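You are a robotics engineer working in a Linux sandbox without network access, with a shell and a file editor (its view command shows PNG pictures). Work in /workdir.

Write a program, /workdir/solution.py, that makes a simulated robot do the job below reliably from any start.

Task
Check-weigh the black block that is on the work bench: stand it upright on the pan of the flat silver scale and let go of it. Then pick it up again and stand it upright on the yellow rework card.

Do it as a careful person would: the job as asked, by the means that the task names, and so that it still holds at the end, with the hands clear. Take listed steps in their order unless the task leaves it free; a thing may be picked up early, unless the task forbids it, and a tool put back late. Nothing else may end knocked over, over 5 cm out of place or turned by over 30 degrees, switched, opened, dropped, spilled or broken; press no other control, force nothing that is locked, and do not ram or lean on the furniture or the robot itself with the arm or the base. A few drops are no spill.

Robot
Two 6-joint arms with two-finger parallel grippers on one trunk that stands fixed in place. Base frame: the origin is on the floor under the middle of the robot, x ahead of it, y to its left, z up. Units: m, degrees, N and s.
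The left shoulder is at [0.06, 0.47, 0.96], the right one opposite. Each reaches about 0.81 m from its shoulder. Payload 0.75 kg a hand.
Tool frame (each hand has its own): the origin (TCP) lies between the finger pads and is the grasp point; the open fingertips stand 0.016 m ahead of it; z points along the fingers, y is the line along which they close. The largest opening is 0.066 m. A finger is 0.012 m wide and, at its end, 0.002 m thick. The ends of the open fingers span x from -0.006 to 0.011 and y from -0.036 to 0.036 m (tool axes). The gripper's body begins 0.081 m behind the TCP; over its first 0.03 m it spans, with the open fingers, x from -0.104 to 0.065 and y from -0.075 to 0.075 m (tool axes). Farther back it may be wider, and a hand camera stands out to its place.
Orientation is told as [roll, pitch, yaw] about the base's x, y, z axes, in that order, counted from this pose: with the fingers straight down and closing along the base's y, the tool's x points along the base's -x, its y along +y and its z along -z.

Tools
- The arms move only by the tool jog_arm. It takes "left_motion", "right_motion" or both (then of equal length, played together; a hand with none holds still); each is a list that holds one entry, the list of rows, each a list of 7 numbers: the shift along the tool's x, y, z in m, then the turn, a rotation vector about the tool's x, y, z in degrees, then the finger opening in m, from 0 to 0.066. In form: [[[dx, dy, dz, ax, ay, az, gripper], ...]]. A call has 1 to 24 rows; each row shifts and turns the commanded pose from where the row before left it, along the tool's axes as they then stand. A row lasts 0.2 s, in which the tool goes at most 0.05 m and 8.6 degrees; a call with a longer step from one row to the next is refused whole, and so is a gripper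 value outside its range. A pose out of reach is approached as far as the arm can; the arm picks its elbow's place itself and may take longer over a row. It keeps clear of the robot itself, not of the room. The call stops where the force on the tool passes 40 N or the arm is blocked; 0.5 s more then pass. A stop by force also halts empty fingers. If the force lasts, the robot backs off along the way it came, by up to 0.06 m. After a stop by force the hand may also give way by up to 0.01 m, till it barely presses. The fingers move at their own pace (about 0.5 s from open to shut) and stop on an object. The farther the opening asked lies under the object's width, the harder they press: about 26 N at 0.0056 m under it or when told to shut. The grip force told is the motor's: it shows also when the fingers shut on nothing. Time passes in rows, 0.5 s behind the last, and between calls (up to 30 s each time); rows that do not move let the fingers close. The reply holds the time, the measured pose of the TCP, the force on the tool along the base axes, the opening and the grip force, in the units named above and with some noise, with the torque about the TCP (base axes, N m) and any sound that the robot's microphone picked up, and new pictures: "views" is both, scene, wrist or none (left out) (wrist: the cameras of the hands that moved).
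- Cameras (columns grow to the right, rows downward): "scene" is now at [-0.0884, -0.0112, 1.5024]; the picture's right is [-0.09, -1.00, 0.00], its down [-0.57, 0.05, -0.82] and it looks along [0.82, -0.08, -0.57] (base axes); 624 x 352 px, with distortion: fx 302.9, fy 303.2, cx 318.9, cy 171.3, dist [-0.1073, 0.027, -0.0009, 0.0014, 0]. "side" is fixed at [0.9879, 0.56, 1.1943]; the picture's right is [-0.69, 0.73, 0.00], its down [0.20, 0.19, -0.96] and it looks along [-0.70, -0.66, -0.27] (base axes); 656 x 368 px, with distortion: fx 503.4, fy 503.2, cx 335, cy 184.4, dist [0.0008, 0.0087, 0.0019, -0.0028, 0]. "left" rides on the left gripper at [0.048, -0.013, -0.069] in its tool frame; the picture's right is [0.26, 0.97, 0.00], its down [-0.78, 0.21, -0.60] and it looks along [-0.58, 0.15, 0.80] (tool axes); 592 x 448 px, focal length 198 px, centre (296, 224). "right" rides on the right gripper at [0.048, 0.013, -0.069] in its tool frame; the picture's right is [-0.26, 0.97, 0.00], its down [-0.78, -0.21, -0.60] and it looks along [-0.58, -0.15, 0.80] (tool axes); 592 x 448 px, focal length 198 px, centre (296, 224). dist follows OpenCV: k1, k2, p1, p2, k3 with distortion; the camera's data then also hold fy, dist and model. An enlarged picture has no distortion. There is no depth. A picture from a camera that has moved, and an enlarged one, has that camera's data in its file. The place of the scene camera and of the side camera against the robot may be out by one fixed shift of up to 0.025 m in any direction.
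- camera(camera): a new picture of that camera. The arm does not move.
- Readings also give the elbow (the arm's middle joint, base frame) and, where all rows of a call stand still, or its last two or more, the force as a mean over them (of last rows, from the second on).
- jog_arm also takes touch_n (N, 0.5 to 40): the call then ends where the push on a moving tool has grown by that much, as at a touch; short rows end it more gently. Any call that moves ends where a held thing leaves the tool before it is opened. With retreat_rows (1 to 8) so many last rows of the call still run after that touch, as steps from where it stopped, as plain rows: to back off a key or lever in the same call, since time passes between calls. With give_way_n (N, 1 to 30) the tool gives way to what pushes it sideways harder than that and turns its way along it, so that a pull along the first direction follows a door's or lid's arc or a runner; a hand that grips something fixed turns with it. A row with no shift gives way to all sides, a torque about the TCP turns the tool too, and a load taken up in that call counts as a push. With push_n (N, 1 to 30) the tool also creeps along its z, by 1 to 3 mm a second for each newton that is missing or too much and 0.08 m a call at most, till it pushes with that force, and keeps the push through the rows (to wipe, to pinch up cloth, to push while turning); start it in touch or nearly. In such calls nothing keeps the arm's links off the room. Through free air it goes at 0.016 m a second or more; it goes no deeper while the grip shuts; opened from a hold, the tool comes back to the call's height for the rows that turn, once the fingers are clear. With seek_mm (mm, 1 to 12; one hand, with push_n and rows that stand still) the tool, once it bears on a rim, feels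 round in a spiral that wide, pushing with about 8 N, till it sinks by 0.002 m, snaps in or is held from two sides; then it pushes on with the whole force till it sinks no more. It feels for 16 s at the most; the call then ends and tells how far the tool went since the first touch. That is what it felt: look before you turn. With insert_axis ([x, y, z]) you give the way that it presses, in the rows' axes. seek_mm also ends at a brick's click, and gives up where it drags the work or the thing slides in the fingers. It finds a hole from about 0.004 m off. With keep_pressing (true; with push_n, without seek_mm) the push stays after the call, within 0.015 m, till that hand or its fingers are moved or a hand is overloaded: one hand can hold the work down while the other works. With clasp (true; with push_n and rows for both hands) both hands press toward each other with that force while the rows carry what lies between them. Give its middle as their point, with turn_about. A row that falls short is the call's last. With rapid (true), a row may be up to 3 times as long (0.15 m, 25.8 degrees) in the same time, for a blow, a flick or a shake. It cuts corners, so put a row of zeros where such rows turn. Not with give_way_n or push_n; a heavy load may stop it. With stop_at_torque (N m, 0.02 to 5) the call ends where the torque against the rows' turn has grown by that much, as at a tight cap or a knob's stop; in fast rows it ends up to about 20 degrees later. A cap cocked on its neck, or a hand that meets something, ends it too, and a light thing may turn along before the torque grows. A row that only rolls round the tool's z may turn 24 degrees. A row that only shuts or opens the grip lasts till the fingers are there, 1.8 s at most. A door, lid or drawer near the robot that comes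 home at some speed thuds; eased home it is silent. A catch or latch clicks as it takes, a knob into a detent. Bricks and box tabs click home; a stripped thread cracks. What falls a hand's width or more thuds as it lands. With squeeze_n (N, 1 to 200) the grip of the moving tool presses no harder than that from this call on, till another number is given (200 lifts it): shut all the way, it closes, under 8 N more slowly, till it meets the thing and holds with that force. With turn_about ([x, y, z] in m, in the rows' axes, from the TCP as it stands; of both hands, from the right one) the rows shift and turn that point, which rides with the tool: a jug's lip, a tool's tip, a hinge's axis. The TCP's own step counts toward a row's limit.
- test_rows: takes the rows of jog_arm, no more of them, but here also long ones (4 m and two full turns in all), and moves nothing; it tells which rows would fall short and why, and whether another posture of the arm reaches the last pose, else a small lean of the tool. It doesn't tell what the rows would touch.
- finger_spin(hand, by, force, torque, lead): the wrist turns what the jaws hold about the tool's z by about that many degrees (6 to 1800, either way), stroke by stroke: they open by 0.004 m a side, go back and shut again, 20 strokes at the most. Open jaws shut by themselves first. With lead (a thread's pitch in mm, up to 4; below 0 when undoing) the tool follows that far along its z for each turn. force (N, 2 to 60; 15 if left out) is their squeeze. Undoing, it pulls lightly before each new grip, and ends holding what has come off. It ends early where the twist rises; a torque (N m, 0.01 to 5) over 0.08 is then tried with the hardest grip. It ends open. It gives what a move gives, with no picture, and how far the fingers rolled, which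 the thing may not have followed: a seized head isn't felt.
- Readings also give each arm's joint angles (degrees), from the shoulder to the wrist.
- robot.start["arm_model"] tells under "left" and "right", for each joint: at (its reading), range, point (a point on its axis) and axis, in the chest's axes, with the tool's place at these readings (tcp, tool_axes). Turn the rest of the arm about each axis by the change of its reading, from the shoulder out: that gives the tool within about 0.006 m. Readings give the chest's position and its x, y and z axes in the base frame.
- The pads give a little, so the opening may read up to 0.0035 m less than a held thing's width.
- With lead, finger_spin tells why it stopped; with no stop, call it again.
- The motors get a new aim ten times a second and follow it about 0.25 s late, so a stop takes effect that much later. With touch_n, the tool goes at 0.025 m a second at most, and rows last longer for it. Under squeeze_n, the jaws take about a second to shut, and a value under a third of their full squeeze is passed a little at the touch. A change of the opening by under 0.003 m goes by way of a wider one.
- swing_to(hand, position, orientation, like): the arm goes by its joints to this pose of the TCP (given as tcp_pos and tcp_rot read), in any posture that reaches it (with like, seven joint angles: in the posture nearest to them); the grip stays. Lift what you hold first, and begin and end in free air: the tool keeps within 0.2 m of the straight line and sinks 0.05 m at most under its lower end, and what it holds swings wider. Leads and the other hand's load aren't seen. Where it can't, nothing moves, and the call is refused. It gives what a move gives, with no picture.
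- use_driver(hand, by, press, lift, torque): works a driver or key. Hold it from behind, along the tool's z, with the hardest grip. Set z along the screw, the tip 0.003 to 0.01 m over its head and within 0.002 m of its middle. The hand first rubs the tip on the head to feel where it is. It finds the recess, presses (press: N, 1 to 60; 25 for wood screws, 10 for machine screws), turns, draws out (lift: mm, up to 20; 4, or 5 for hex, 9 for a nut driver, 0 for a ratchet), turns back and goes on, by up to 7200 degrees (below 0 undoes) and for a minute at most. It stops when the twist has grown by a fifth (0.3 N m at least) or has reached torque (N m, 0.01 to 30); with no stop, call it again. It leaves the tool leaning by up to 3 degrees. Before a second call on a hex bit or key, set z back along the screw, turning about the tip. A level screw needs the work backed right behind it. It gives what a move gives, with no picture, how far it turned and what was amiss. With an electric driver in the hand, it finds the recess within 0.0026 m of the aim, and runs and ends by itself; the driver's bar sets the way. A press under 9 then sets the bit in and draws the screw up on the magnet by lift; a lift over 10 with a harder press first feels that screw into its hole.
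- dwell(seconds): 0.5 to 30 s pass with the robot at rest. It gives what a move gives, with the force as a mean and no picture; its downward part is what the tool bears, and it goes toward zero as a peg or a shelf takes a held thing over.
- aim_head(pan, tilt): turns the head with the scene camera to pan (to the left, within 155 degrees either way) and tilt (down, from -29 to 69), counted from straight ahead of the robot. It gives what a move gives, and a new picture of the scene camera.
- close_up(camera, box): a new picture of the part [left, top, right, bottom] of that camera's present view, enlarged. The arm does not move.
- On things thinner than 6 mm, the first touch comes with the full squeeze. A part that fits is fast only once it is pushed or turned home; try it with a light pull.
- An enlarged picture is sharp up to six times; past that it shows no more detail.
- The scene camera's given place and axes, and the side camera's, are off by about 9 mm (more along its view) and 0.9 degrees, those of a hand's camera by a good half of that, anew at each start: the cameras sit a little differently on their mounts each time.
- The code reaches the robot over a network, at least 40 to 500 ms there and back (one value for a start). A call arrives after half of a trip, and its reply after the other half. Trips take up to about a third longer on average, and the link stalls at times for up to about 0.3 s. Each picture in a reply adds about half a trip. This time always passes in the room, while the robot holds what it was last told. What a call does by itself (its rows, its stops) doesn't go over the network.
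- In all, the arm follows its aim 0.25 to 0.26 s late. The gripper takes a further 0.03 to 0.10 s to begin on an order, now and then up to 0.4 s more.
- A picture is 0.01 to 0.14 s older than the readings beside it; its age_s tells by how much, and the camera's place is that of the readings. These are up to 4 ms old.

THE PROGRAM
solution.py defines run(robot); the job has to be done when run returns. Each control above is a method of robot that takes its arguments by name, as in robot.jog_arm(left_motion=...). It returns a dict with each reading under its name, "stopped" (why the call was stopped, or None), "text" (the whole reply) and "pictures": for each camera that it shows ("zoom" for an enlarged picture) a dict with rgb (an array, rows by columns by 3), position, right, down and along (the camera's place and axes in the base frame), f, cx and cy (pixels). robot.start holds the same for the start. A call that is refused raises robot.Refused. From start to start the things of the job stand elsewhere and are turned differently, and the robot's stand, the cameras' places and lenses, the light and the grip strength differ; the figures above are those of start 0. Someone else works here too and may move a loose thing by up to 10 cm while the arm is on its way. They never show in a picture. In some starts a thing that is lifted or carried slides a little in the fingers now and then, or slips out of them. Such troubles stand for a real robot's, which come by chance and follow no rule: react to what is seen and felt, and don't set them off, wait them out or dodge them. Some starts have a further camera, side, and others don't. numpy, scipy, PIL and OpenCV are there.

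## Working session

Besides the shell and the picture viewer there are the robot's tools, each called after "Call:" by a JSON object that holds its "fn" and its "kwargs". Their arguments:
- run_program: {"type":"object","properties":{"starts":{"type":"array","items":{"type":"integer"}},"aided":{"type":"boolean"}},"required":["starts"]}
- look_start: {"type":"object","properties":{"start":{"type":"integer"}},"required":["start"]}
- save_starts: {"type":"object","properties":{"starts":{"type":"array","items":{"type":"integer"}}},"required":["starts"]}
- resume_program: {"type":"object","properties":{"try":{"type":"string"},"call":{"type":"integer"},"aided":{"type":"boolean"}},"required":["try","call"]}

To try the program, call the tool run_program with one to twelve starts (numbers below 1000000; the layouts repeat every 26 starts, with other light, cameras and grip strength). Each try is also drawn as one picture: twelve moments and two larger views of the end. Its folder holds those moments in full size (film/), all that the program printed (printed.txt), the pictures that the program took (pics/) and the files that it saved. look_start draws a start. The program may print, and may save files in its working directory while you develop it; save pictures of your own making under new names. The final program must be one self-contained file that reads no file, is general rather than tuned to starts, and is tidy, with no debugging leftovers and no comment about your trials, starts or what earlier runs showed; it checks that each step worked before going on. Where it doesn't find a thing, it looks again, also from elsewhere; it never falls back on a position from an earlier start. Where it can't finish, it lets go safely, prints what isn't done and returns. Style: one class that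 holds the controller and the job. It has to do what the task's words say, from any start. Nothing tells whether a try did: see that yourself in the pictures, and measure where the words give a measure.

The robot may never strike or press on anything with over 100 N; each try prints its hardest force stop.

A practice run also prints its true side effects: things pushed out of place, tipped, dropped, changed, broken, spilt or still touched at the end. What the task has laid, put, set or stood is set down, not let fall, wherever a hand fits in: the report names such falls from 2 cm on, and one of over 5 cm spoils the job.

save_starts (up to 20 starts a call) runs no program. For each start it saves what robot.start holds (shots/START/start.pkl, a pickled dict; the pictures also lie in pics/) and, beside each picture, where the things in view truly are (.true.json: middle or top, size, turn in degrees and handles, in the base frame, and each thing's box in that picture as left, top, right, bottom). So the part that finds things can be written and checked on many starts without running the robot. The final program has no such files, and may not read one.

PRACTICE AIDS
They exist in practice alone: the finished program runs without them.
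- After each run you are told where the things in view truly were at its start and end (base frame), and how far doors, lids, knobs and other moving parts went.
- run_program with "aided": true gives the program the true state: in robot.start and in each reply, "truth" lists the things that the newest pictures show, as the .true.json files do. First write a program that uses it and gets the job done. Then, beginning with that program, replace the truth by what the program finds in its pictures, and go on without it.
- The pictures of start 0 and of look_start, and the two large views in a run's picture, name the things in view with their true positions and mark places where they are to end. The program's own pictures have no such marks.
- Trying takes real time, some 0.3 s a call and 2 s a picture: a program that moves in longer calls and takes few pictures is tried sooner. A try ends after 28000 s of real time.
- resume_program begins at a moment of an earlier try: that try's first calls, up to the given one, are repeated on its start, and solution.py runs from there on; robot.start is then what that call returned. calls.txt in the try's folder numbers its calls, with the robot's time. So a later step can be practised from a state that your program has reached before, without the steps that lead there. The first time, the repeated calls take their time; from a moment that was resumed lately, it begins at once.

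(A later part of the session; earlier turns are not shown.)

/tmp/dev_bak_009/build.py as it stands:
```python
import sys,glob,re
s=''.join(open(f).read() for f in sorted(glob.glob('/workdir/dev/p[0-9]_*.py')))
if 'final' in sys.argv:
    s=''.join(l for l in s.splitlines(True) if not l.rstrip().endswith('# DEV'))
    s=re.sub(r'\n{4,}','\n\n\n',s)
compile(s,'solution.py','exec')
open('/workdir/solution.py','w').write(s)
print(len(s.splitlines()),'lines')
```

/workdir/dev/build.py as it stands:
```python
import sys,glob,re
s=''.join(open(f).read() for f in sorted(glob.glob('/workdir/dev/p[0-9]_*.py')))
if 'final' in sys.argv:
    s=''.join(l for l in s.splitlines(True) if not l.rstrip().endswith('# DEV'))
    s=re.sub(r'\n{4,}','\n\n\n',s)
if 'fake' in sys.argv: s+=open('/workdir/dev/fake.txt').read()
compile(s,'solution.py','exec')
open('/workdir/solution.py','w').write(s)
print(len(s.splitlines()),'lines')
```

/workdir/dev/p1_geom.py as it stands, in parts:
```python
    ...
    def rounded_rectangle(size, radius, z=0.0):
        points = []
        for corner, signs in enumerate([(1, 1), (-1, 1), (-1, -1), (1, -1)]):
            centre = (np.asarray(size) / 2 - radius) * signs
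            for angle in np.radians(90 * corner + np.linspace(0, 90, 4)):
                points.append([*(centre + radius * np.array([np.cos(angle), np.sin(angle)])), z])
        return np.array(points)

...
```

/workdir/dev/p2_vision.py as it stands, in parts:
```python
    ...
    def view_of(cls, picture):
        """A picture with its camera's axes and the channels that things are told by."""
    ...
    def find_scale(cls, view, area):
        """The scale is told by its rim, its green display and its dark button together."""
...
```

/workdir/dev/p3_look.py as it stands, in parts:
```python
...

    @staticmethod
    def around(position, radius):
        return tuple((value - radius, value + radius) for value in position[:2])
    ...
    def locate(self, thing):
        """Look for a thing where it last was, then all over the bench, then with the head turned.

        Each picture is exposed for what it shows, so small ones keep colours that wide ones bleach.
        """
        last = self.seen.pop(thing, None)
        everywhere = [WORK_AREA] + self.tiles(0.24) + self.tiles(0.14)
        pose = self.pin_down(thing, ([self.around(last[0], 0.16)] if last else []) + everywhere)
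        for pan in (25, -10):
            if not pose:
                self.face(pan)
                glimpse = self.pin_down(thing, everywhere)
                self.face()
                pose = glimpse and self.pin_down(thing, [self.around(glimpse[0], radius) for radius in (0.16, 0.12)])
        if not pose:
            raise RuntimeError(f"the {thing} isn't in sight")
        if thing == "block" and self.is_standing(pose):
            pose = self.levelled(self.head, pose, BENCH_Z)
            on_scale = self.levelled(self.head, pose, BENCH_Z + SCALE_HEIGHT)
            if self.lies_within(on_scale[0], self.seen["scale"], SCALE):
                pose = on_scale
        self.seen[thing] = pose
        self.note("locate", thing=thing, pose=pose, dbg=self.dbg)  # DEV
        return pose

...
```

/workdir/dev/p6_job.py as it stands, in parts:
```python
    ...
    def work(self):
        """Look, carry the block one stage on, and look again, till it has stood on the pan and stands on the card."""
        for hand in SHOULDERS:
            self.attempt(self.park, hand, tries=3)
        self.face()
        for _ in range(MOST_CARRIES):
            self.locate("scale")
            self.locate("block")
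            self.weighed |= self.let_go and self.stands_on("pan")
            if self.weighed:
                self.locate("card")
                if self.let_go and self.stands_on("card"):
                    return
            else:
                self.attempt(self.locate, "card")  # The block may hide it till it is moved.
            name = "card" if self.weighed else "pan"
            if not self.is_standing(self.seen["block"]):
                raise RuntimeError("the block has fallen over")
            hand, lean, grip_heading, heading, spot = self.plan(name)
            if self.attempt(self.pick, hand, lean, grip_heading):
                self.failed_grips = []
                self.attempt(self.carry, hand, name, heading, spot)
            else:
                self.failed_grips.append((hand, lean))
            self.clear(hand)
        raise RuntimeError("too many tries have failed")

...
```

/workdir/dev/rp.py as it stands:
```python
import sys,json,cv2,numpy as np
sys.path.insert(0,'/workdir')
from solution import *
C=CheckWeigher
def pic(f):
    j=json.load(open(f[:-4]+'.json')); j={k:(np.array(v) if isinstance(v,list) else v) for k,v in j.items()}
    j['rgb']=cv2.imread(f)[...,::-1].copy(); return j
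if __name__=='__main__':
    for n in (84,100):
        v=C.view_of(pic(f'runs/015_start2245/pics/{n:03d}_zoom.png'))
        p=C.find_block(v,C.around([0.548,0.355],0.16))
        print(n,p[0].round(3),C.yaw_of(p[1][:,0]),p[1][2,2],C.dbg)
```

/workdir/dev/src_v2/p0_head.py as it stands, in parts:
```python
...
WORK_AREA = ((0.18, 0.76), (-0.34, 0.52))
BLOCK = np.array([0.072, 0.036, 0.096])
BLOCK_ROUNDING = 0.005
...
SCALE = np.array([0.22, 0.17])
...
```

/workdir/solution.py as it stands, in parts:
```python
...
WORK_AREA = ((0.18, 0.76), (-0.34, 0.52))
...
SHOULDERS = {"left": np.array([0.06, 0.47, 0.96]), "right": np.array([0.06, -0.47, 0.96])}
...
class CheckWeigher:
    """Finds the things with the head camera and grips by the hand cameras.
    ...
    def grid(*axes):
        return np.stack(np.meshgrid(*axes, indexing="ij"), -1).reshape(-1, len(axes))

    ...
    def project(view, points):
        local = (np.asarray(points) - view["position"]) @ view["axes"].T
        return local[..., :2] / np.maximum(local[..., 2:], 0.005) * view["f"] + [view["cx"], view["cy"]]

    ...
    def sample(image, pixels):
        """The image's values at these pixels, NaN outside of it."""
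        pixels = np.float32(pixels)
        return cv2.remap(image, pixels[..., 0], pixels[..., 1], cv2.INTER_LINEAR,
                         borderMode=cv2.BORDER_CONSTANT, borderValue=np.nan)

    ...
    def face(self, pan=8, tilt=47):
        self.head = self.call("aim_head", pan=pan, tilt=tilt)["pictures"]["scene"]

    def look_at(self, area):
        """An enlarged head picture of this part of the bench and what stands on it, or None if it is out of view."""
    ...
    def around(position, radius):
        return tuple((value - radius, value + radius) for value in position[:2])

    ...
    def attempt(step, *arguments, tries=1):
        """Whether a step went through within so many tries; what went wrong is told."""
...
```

View /tmp/s2.png

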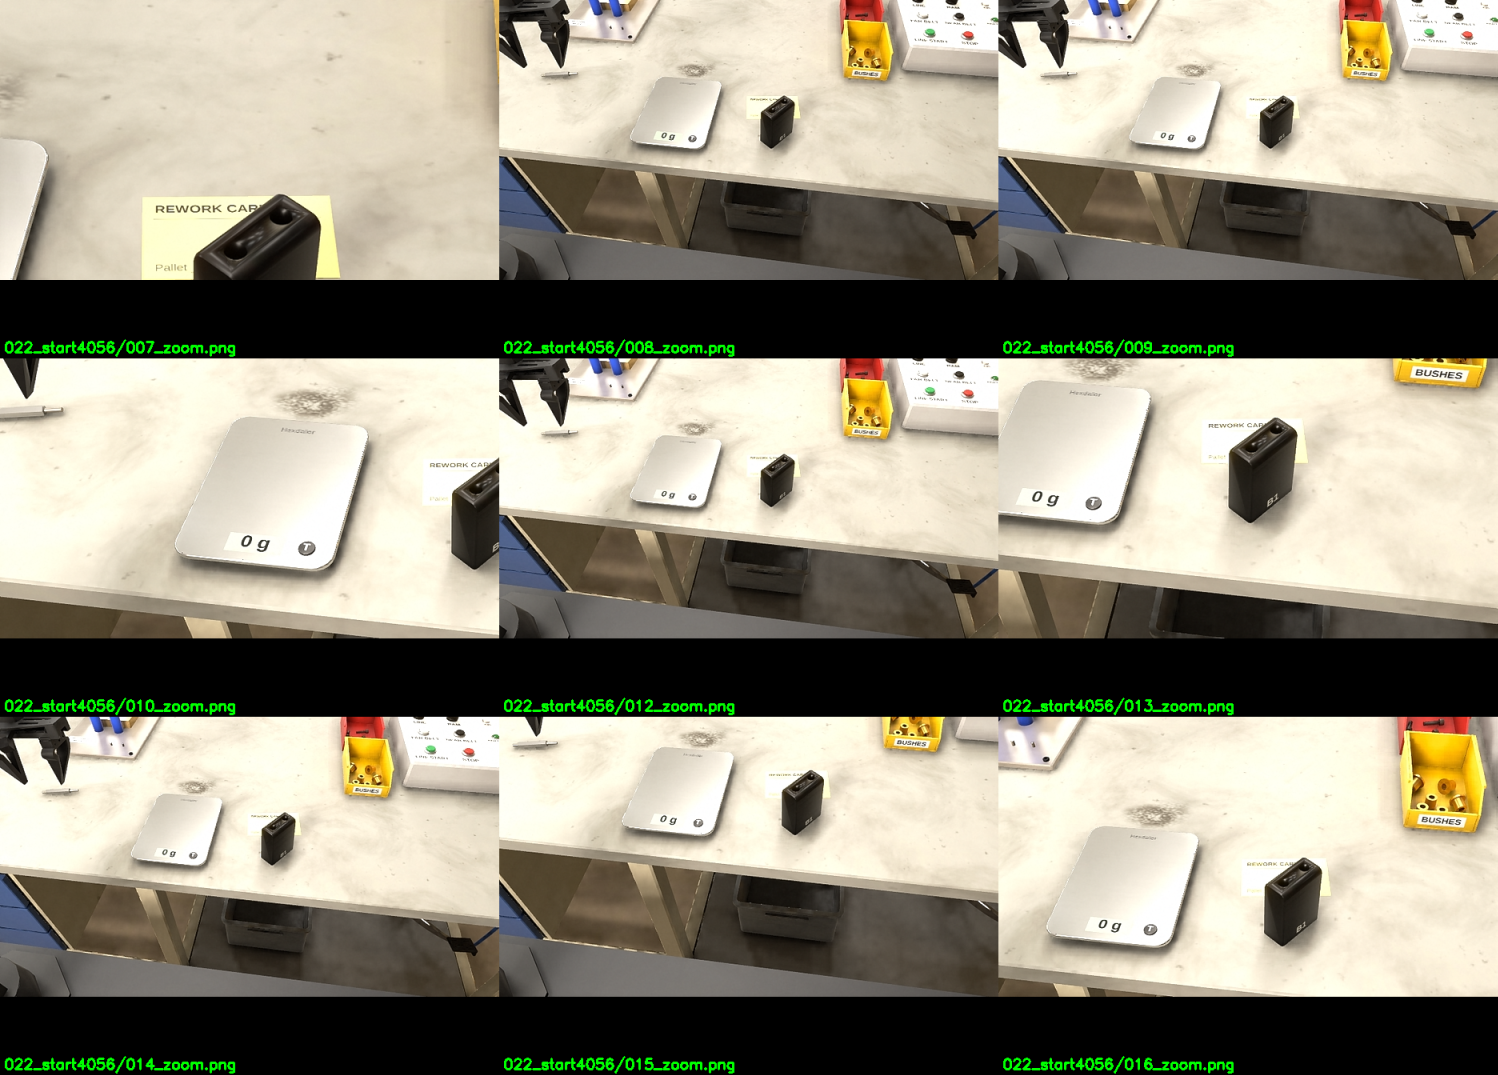

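```bash
cd /workdir && python3 dev/build.py >/dev/null && cat >> solution.py <<'E'


def run(robot):
    c = CheckWeigher(robot)
    for hand in SHOULDERS:
        c.attempt(c.park, hand, tries=3)
    c.face()
    pts = c.grid(np.linspace(.56, .6, 5), np.linspace(-.02, .02, 5), [.85])
    for kind, n in (("tight", 4), ("wide", 12), ("tight", 14)):
        out = []
        for _ in range(n):
            v = c.look_at(c.around((0.58, 0.05), 0.1) if kind == "tight" else WORK_AREA)
            out.append(round(float(c.sample(np.float32(v["rgb"][..., 2]), c.project(v, pts)[None]).mean())))
        print(kind, out)
E
```

```text
(no output)
```

Call:
{"fn": "run_program", "kwargs": {"starts": [4056], "aided": true}}

```text
start 4056: the program ran to its end; ended at 24 s after 35 calls; force stops 0; side effects: none; picture: runs/023_start4056/film.png
truly, at the start (base frame, m): black block middle [0.452, 0.044, 0.898], turned 142.0 degrees; parts scale pan top [0.509, 0.28, 0.868], turned -90.0 degrees; rework card middle [0.542, 0.061, 0.85], turned -82.0 degrees; parts scale tare button middle [0.405, 0.225, 0.869], slid to -0.0 (shut 0.0, open 0.002); parts scale middle [0.491, 0.28, 0.859], turned -90.0 degrees; plug gauge middle [0.587, 0.635, 0.856], turned -78.0 degrees
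truly, at the end (base frame, m): black block middle [0.452, 0.044, 0.898], turned 142.0 degrees; parts scale pan top [0.509, 0.28, 0.868], turned -90.0 degrees; rework card middle [0.542, 0.061, 0.85], turned -82.0 degrees; parts scale middle [0.491, 0.28, 0.859], turned -90.0 degrees; parts scale tare button middle [0.405, 0.225, 0.869], slid to -0.0 (shut 0.0, open 0.002); plug gauge middle [0.587, 0.635, 0.856], turned -78.0 degrees; oil cup middle [0.66, -0.57, 0.885], turned -90.0 degrees; stop button middle [0.775, -0.42, 0.943], slid to -0.0 (shut 0.0, open 0.004); reset button middle [0.775, -0.515, 0.943], slid to -0.0 (shut 0.0, open 0.004)
truly, parts that move: parts scale tare button slides from 0 (shut) to 2 (open) mm: -0 at the start, -0 to -0 on the way, -0 at the end; stop button slides from 0 (shut) to 4 (open) mm: -0 at the start, -0 to -0 on the way, -0 at the end; reset button slides from 0 (shut) to 4 (open) mm: -0 at the start, -0 to -0 on the way, -0 at the end
tight [195, 195, 195, 195]
wide [195, 195, 195, 195, 195, 195, 195, 195, 194, 195, 195, 195]
tight [195, 195, 195, 195, 195, 195, 195, 195, 195, 195, 195, 195, 195, 195]
```

```bash
cd /workdir && python3 - <<'E'
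def sub(f,a,b):
    s=open(f).read(); assert s.count(a)==1,(f,a,s.count(a)); open(f,'w').write(s.replace(a,b))
sub('dev/p3_look.py','''    @staticmethod
    def around(''','''    def settle_exposure(self):
        """Meter on the lit bench: close-ups keep the exposure of the first few, and too much bleaches the card."""
        for _ in range(4):
            self.look_at(LIT_AREA)

    @staticmethod
    def around(''')
sub('dev/p3_look.py','''        """Look for a thing where it last was, then all over the bench, then with the head turned.

        Each picture is exposed for what it shows, so small ones keep colours that wide ones bleach.
        """
''','''        """Look for a thing where it last was, then all over the bench, then with the head turned."""
''')
sub('dev/p0_head.py','''BLOCK = np''','''LIT_AREA = ((0.48, 0.68), (-0.05, 0.15))
BLOCK = np''')
sub('dev/p6_job.py','''        self.face()
''','''        self.face()
        self.settle_exposure()
''')
E
python3 dev/build.py; python3 - <<'E'
import sys; sys.path.insert(0,'/workdir/dev')
from rp import *
ims=[]
for f in ['runs/022_start4056/pics/010_zoom.png','runs/021_start4056/pics/008_zoom.png','runs/022_start4056/pics/008_zoom.png','runs/022_start4056/pics/009_zoom.png']:
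    v=C.view_of(pic(f)); 
    g=C.find_scale(v,C.around([.45,.275],.16)); print(f,g and g[0].round(3),C.dbg)
    im=v['rgb'][...,::-1].copy()
    cv2.polylines(im,[np.int32(C.project(v,g[0]+C.rounded_rectangle(SCALE,.018)@g[1].T))],True,(0,0,255),1); ims.append(im)
cv2.imwrite('/tmp/s3.png',np.hstack(ims[:2]))
E
```

```text
1034 lines
runs/022_start4056/pics/010_zoom.png [0.428 0.269 0.868] (0.5158584580176998, 0.4966442953020134, np.float64(0.0024613847349429507))
runs/021_start4056/pics/008_zoom.png [0.456 0.268 0.868] (0.6074884652187766, 0.49019607843137253, np.float64(0.010132352686362145))
runs/022_start4056/pics/008_zoom.png [0.451 0.273 0.868] (0.7468218269188535, 0.8055555555555556, np.float64(-0.012589446370650625))
runs/022_start4056/pics/009_zoom.png [0.451 0.273 0.868] (0.6507406770367221, 0.8243243243243243, np.float64(-0.012185526770450372))
```

View /tmp/s3.png

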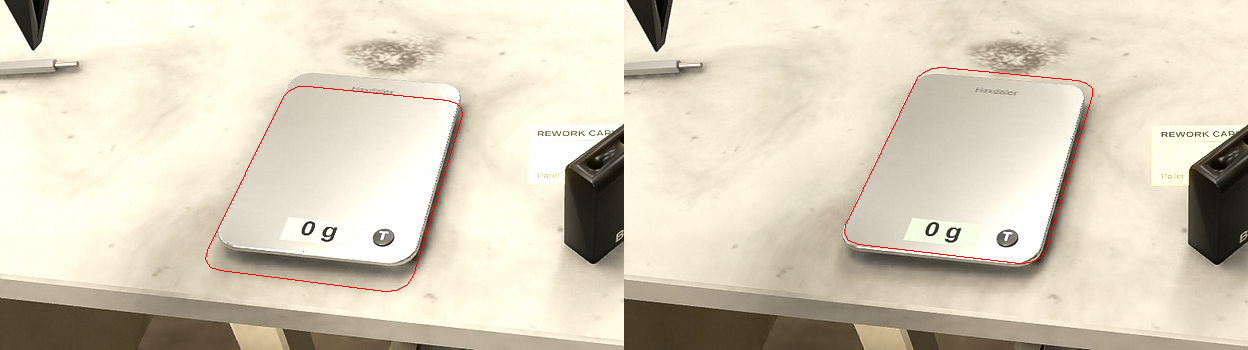

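```bash
cd /workdir && python3 dev/build.py final && cp solution.py dev/final_v4.py && awk 'length>120' solution.py; diff dev/final_v3.py solution.py
```

```text
999 lines
14a15
> LIT_AREA = ((0.48, 0.68), (-0.05, 0.15))
406a408,412
>     def settle_exposure(self):
>         """Meter on the lit bench: close-ups keep the exposure of the first few, and too much bleaches the card."""
>         for _ in range(4):
>             self.look_at(LIT_AREA)
> 
440,443c446
<         """Look for a thing where it last was, then all over the bench, then with the head turned.
< 
<         Each picture is exposed for what it shows, so small ones keep colours that wide ones bleach.
<         """
---
>         """Look for a thing where it last was, then all over the bench, then with the head turned."""
961a965
>         self.settle_exposure()
```

Call:
{"fn": "run_program", "kwargs": {"starts": [4056]}}

```text
start 4056: the program ran to its end; ended at 190 s after 151 calls; force stops 0; side effects: none; picture: runs/024_start4056/film.png
truly, at the start (base frame, m): black block middle [0.452, 0.044, 0.898], turned 142.0 degrees; parts scale pan top [0.509, 0.28, 0.868], turned -90.0 degrees; rework card middle [0.542, 0.061, 0.85], turned -82.0 degrees; parts scale tare button middle [0.405, 0.225, 0.869], slid to -0.0 (shut 0.0, open 0.002); parts scale middle [0.491, 0.28, 0.859], turned -90.0 degrees; plug gauge middle [0.587, 0.635, 0.856], turned -78.0 degrees
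truly, at the end (base frame, m): black block middle [0.539, 0.057, 0.898], turned 123.0 degrees; parts scale pan top [0.509, 0.28, 0.868], turned -90.0 degrees; rework card middle [0.542, 0.061, 0.85], turned -82.0 degrees; parts scale middle [0.491, 0.28, 0.859], turned -90.0 degrees; parts scale tare button middle [0.405, 0.225, 0.869], slid to -0.0 (shut 0.0, open 0.002); plug gauge middle [0.587, 0.635, 0.856], turned -78.0 degrees; oil cup middle [0.66, -0.57, 0.885], turned -90.0 degrees; stop button middle [0.775, -0.42, 0.943], slid to -0.0 (shut 0.0, open 0.004)
truly, parts that move: parts scale tare button slides from 0 (shut) to 2 (open) mm: -0 at the start, -0 to -0 on the way, -0 at the end; stop button slides from 0 (shut) to 4 (open) mm: -0 at the start, -0 to -0 on the way, -0 at the end; reset button slides from 0 (shut) to 4 (open) mm: -0 at the start, -0 to -0 on the way, -0 at the end; line start button slides from 0 (shut) to 4 (open) mm: -0 at the start, -0 to -0 on the way, -0 at the end
Done: the block was stood on the scale and now stands on the rework card.
```

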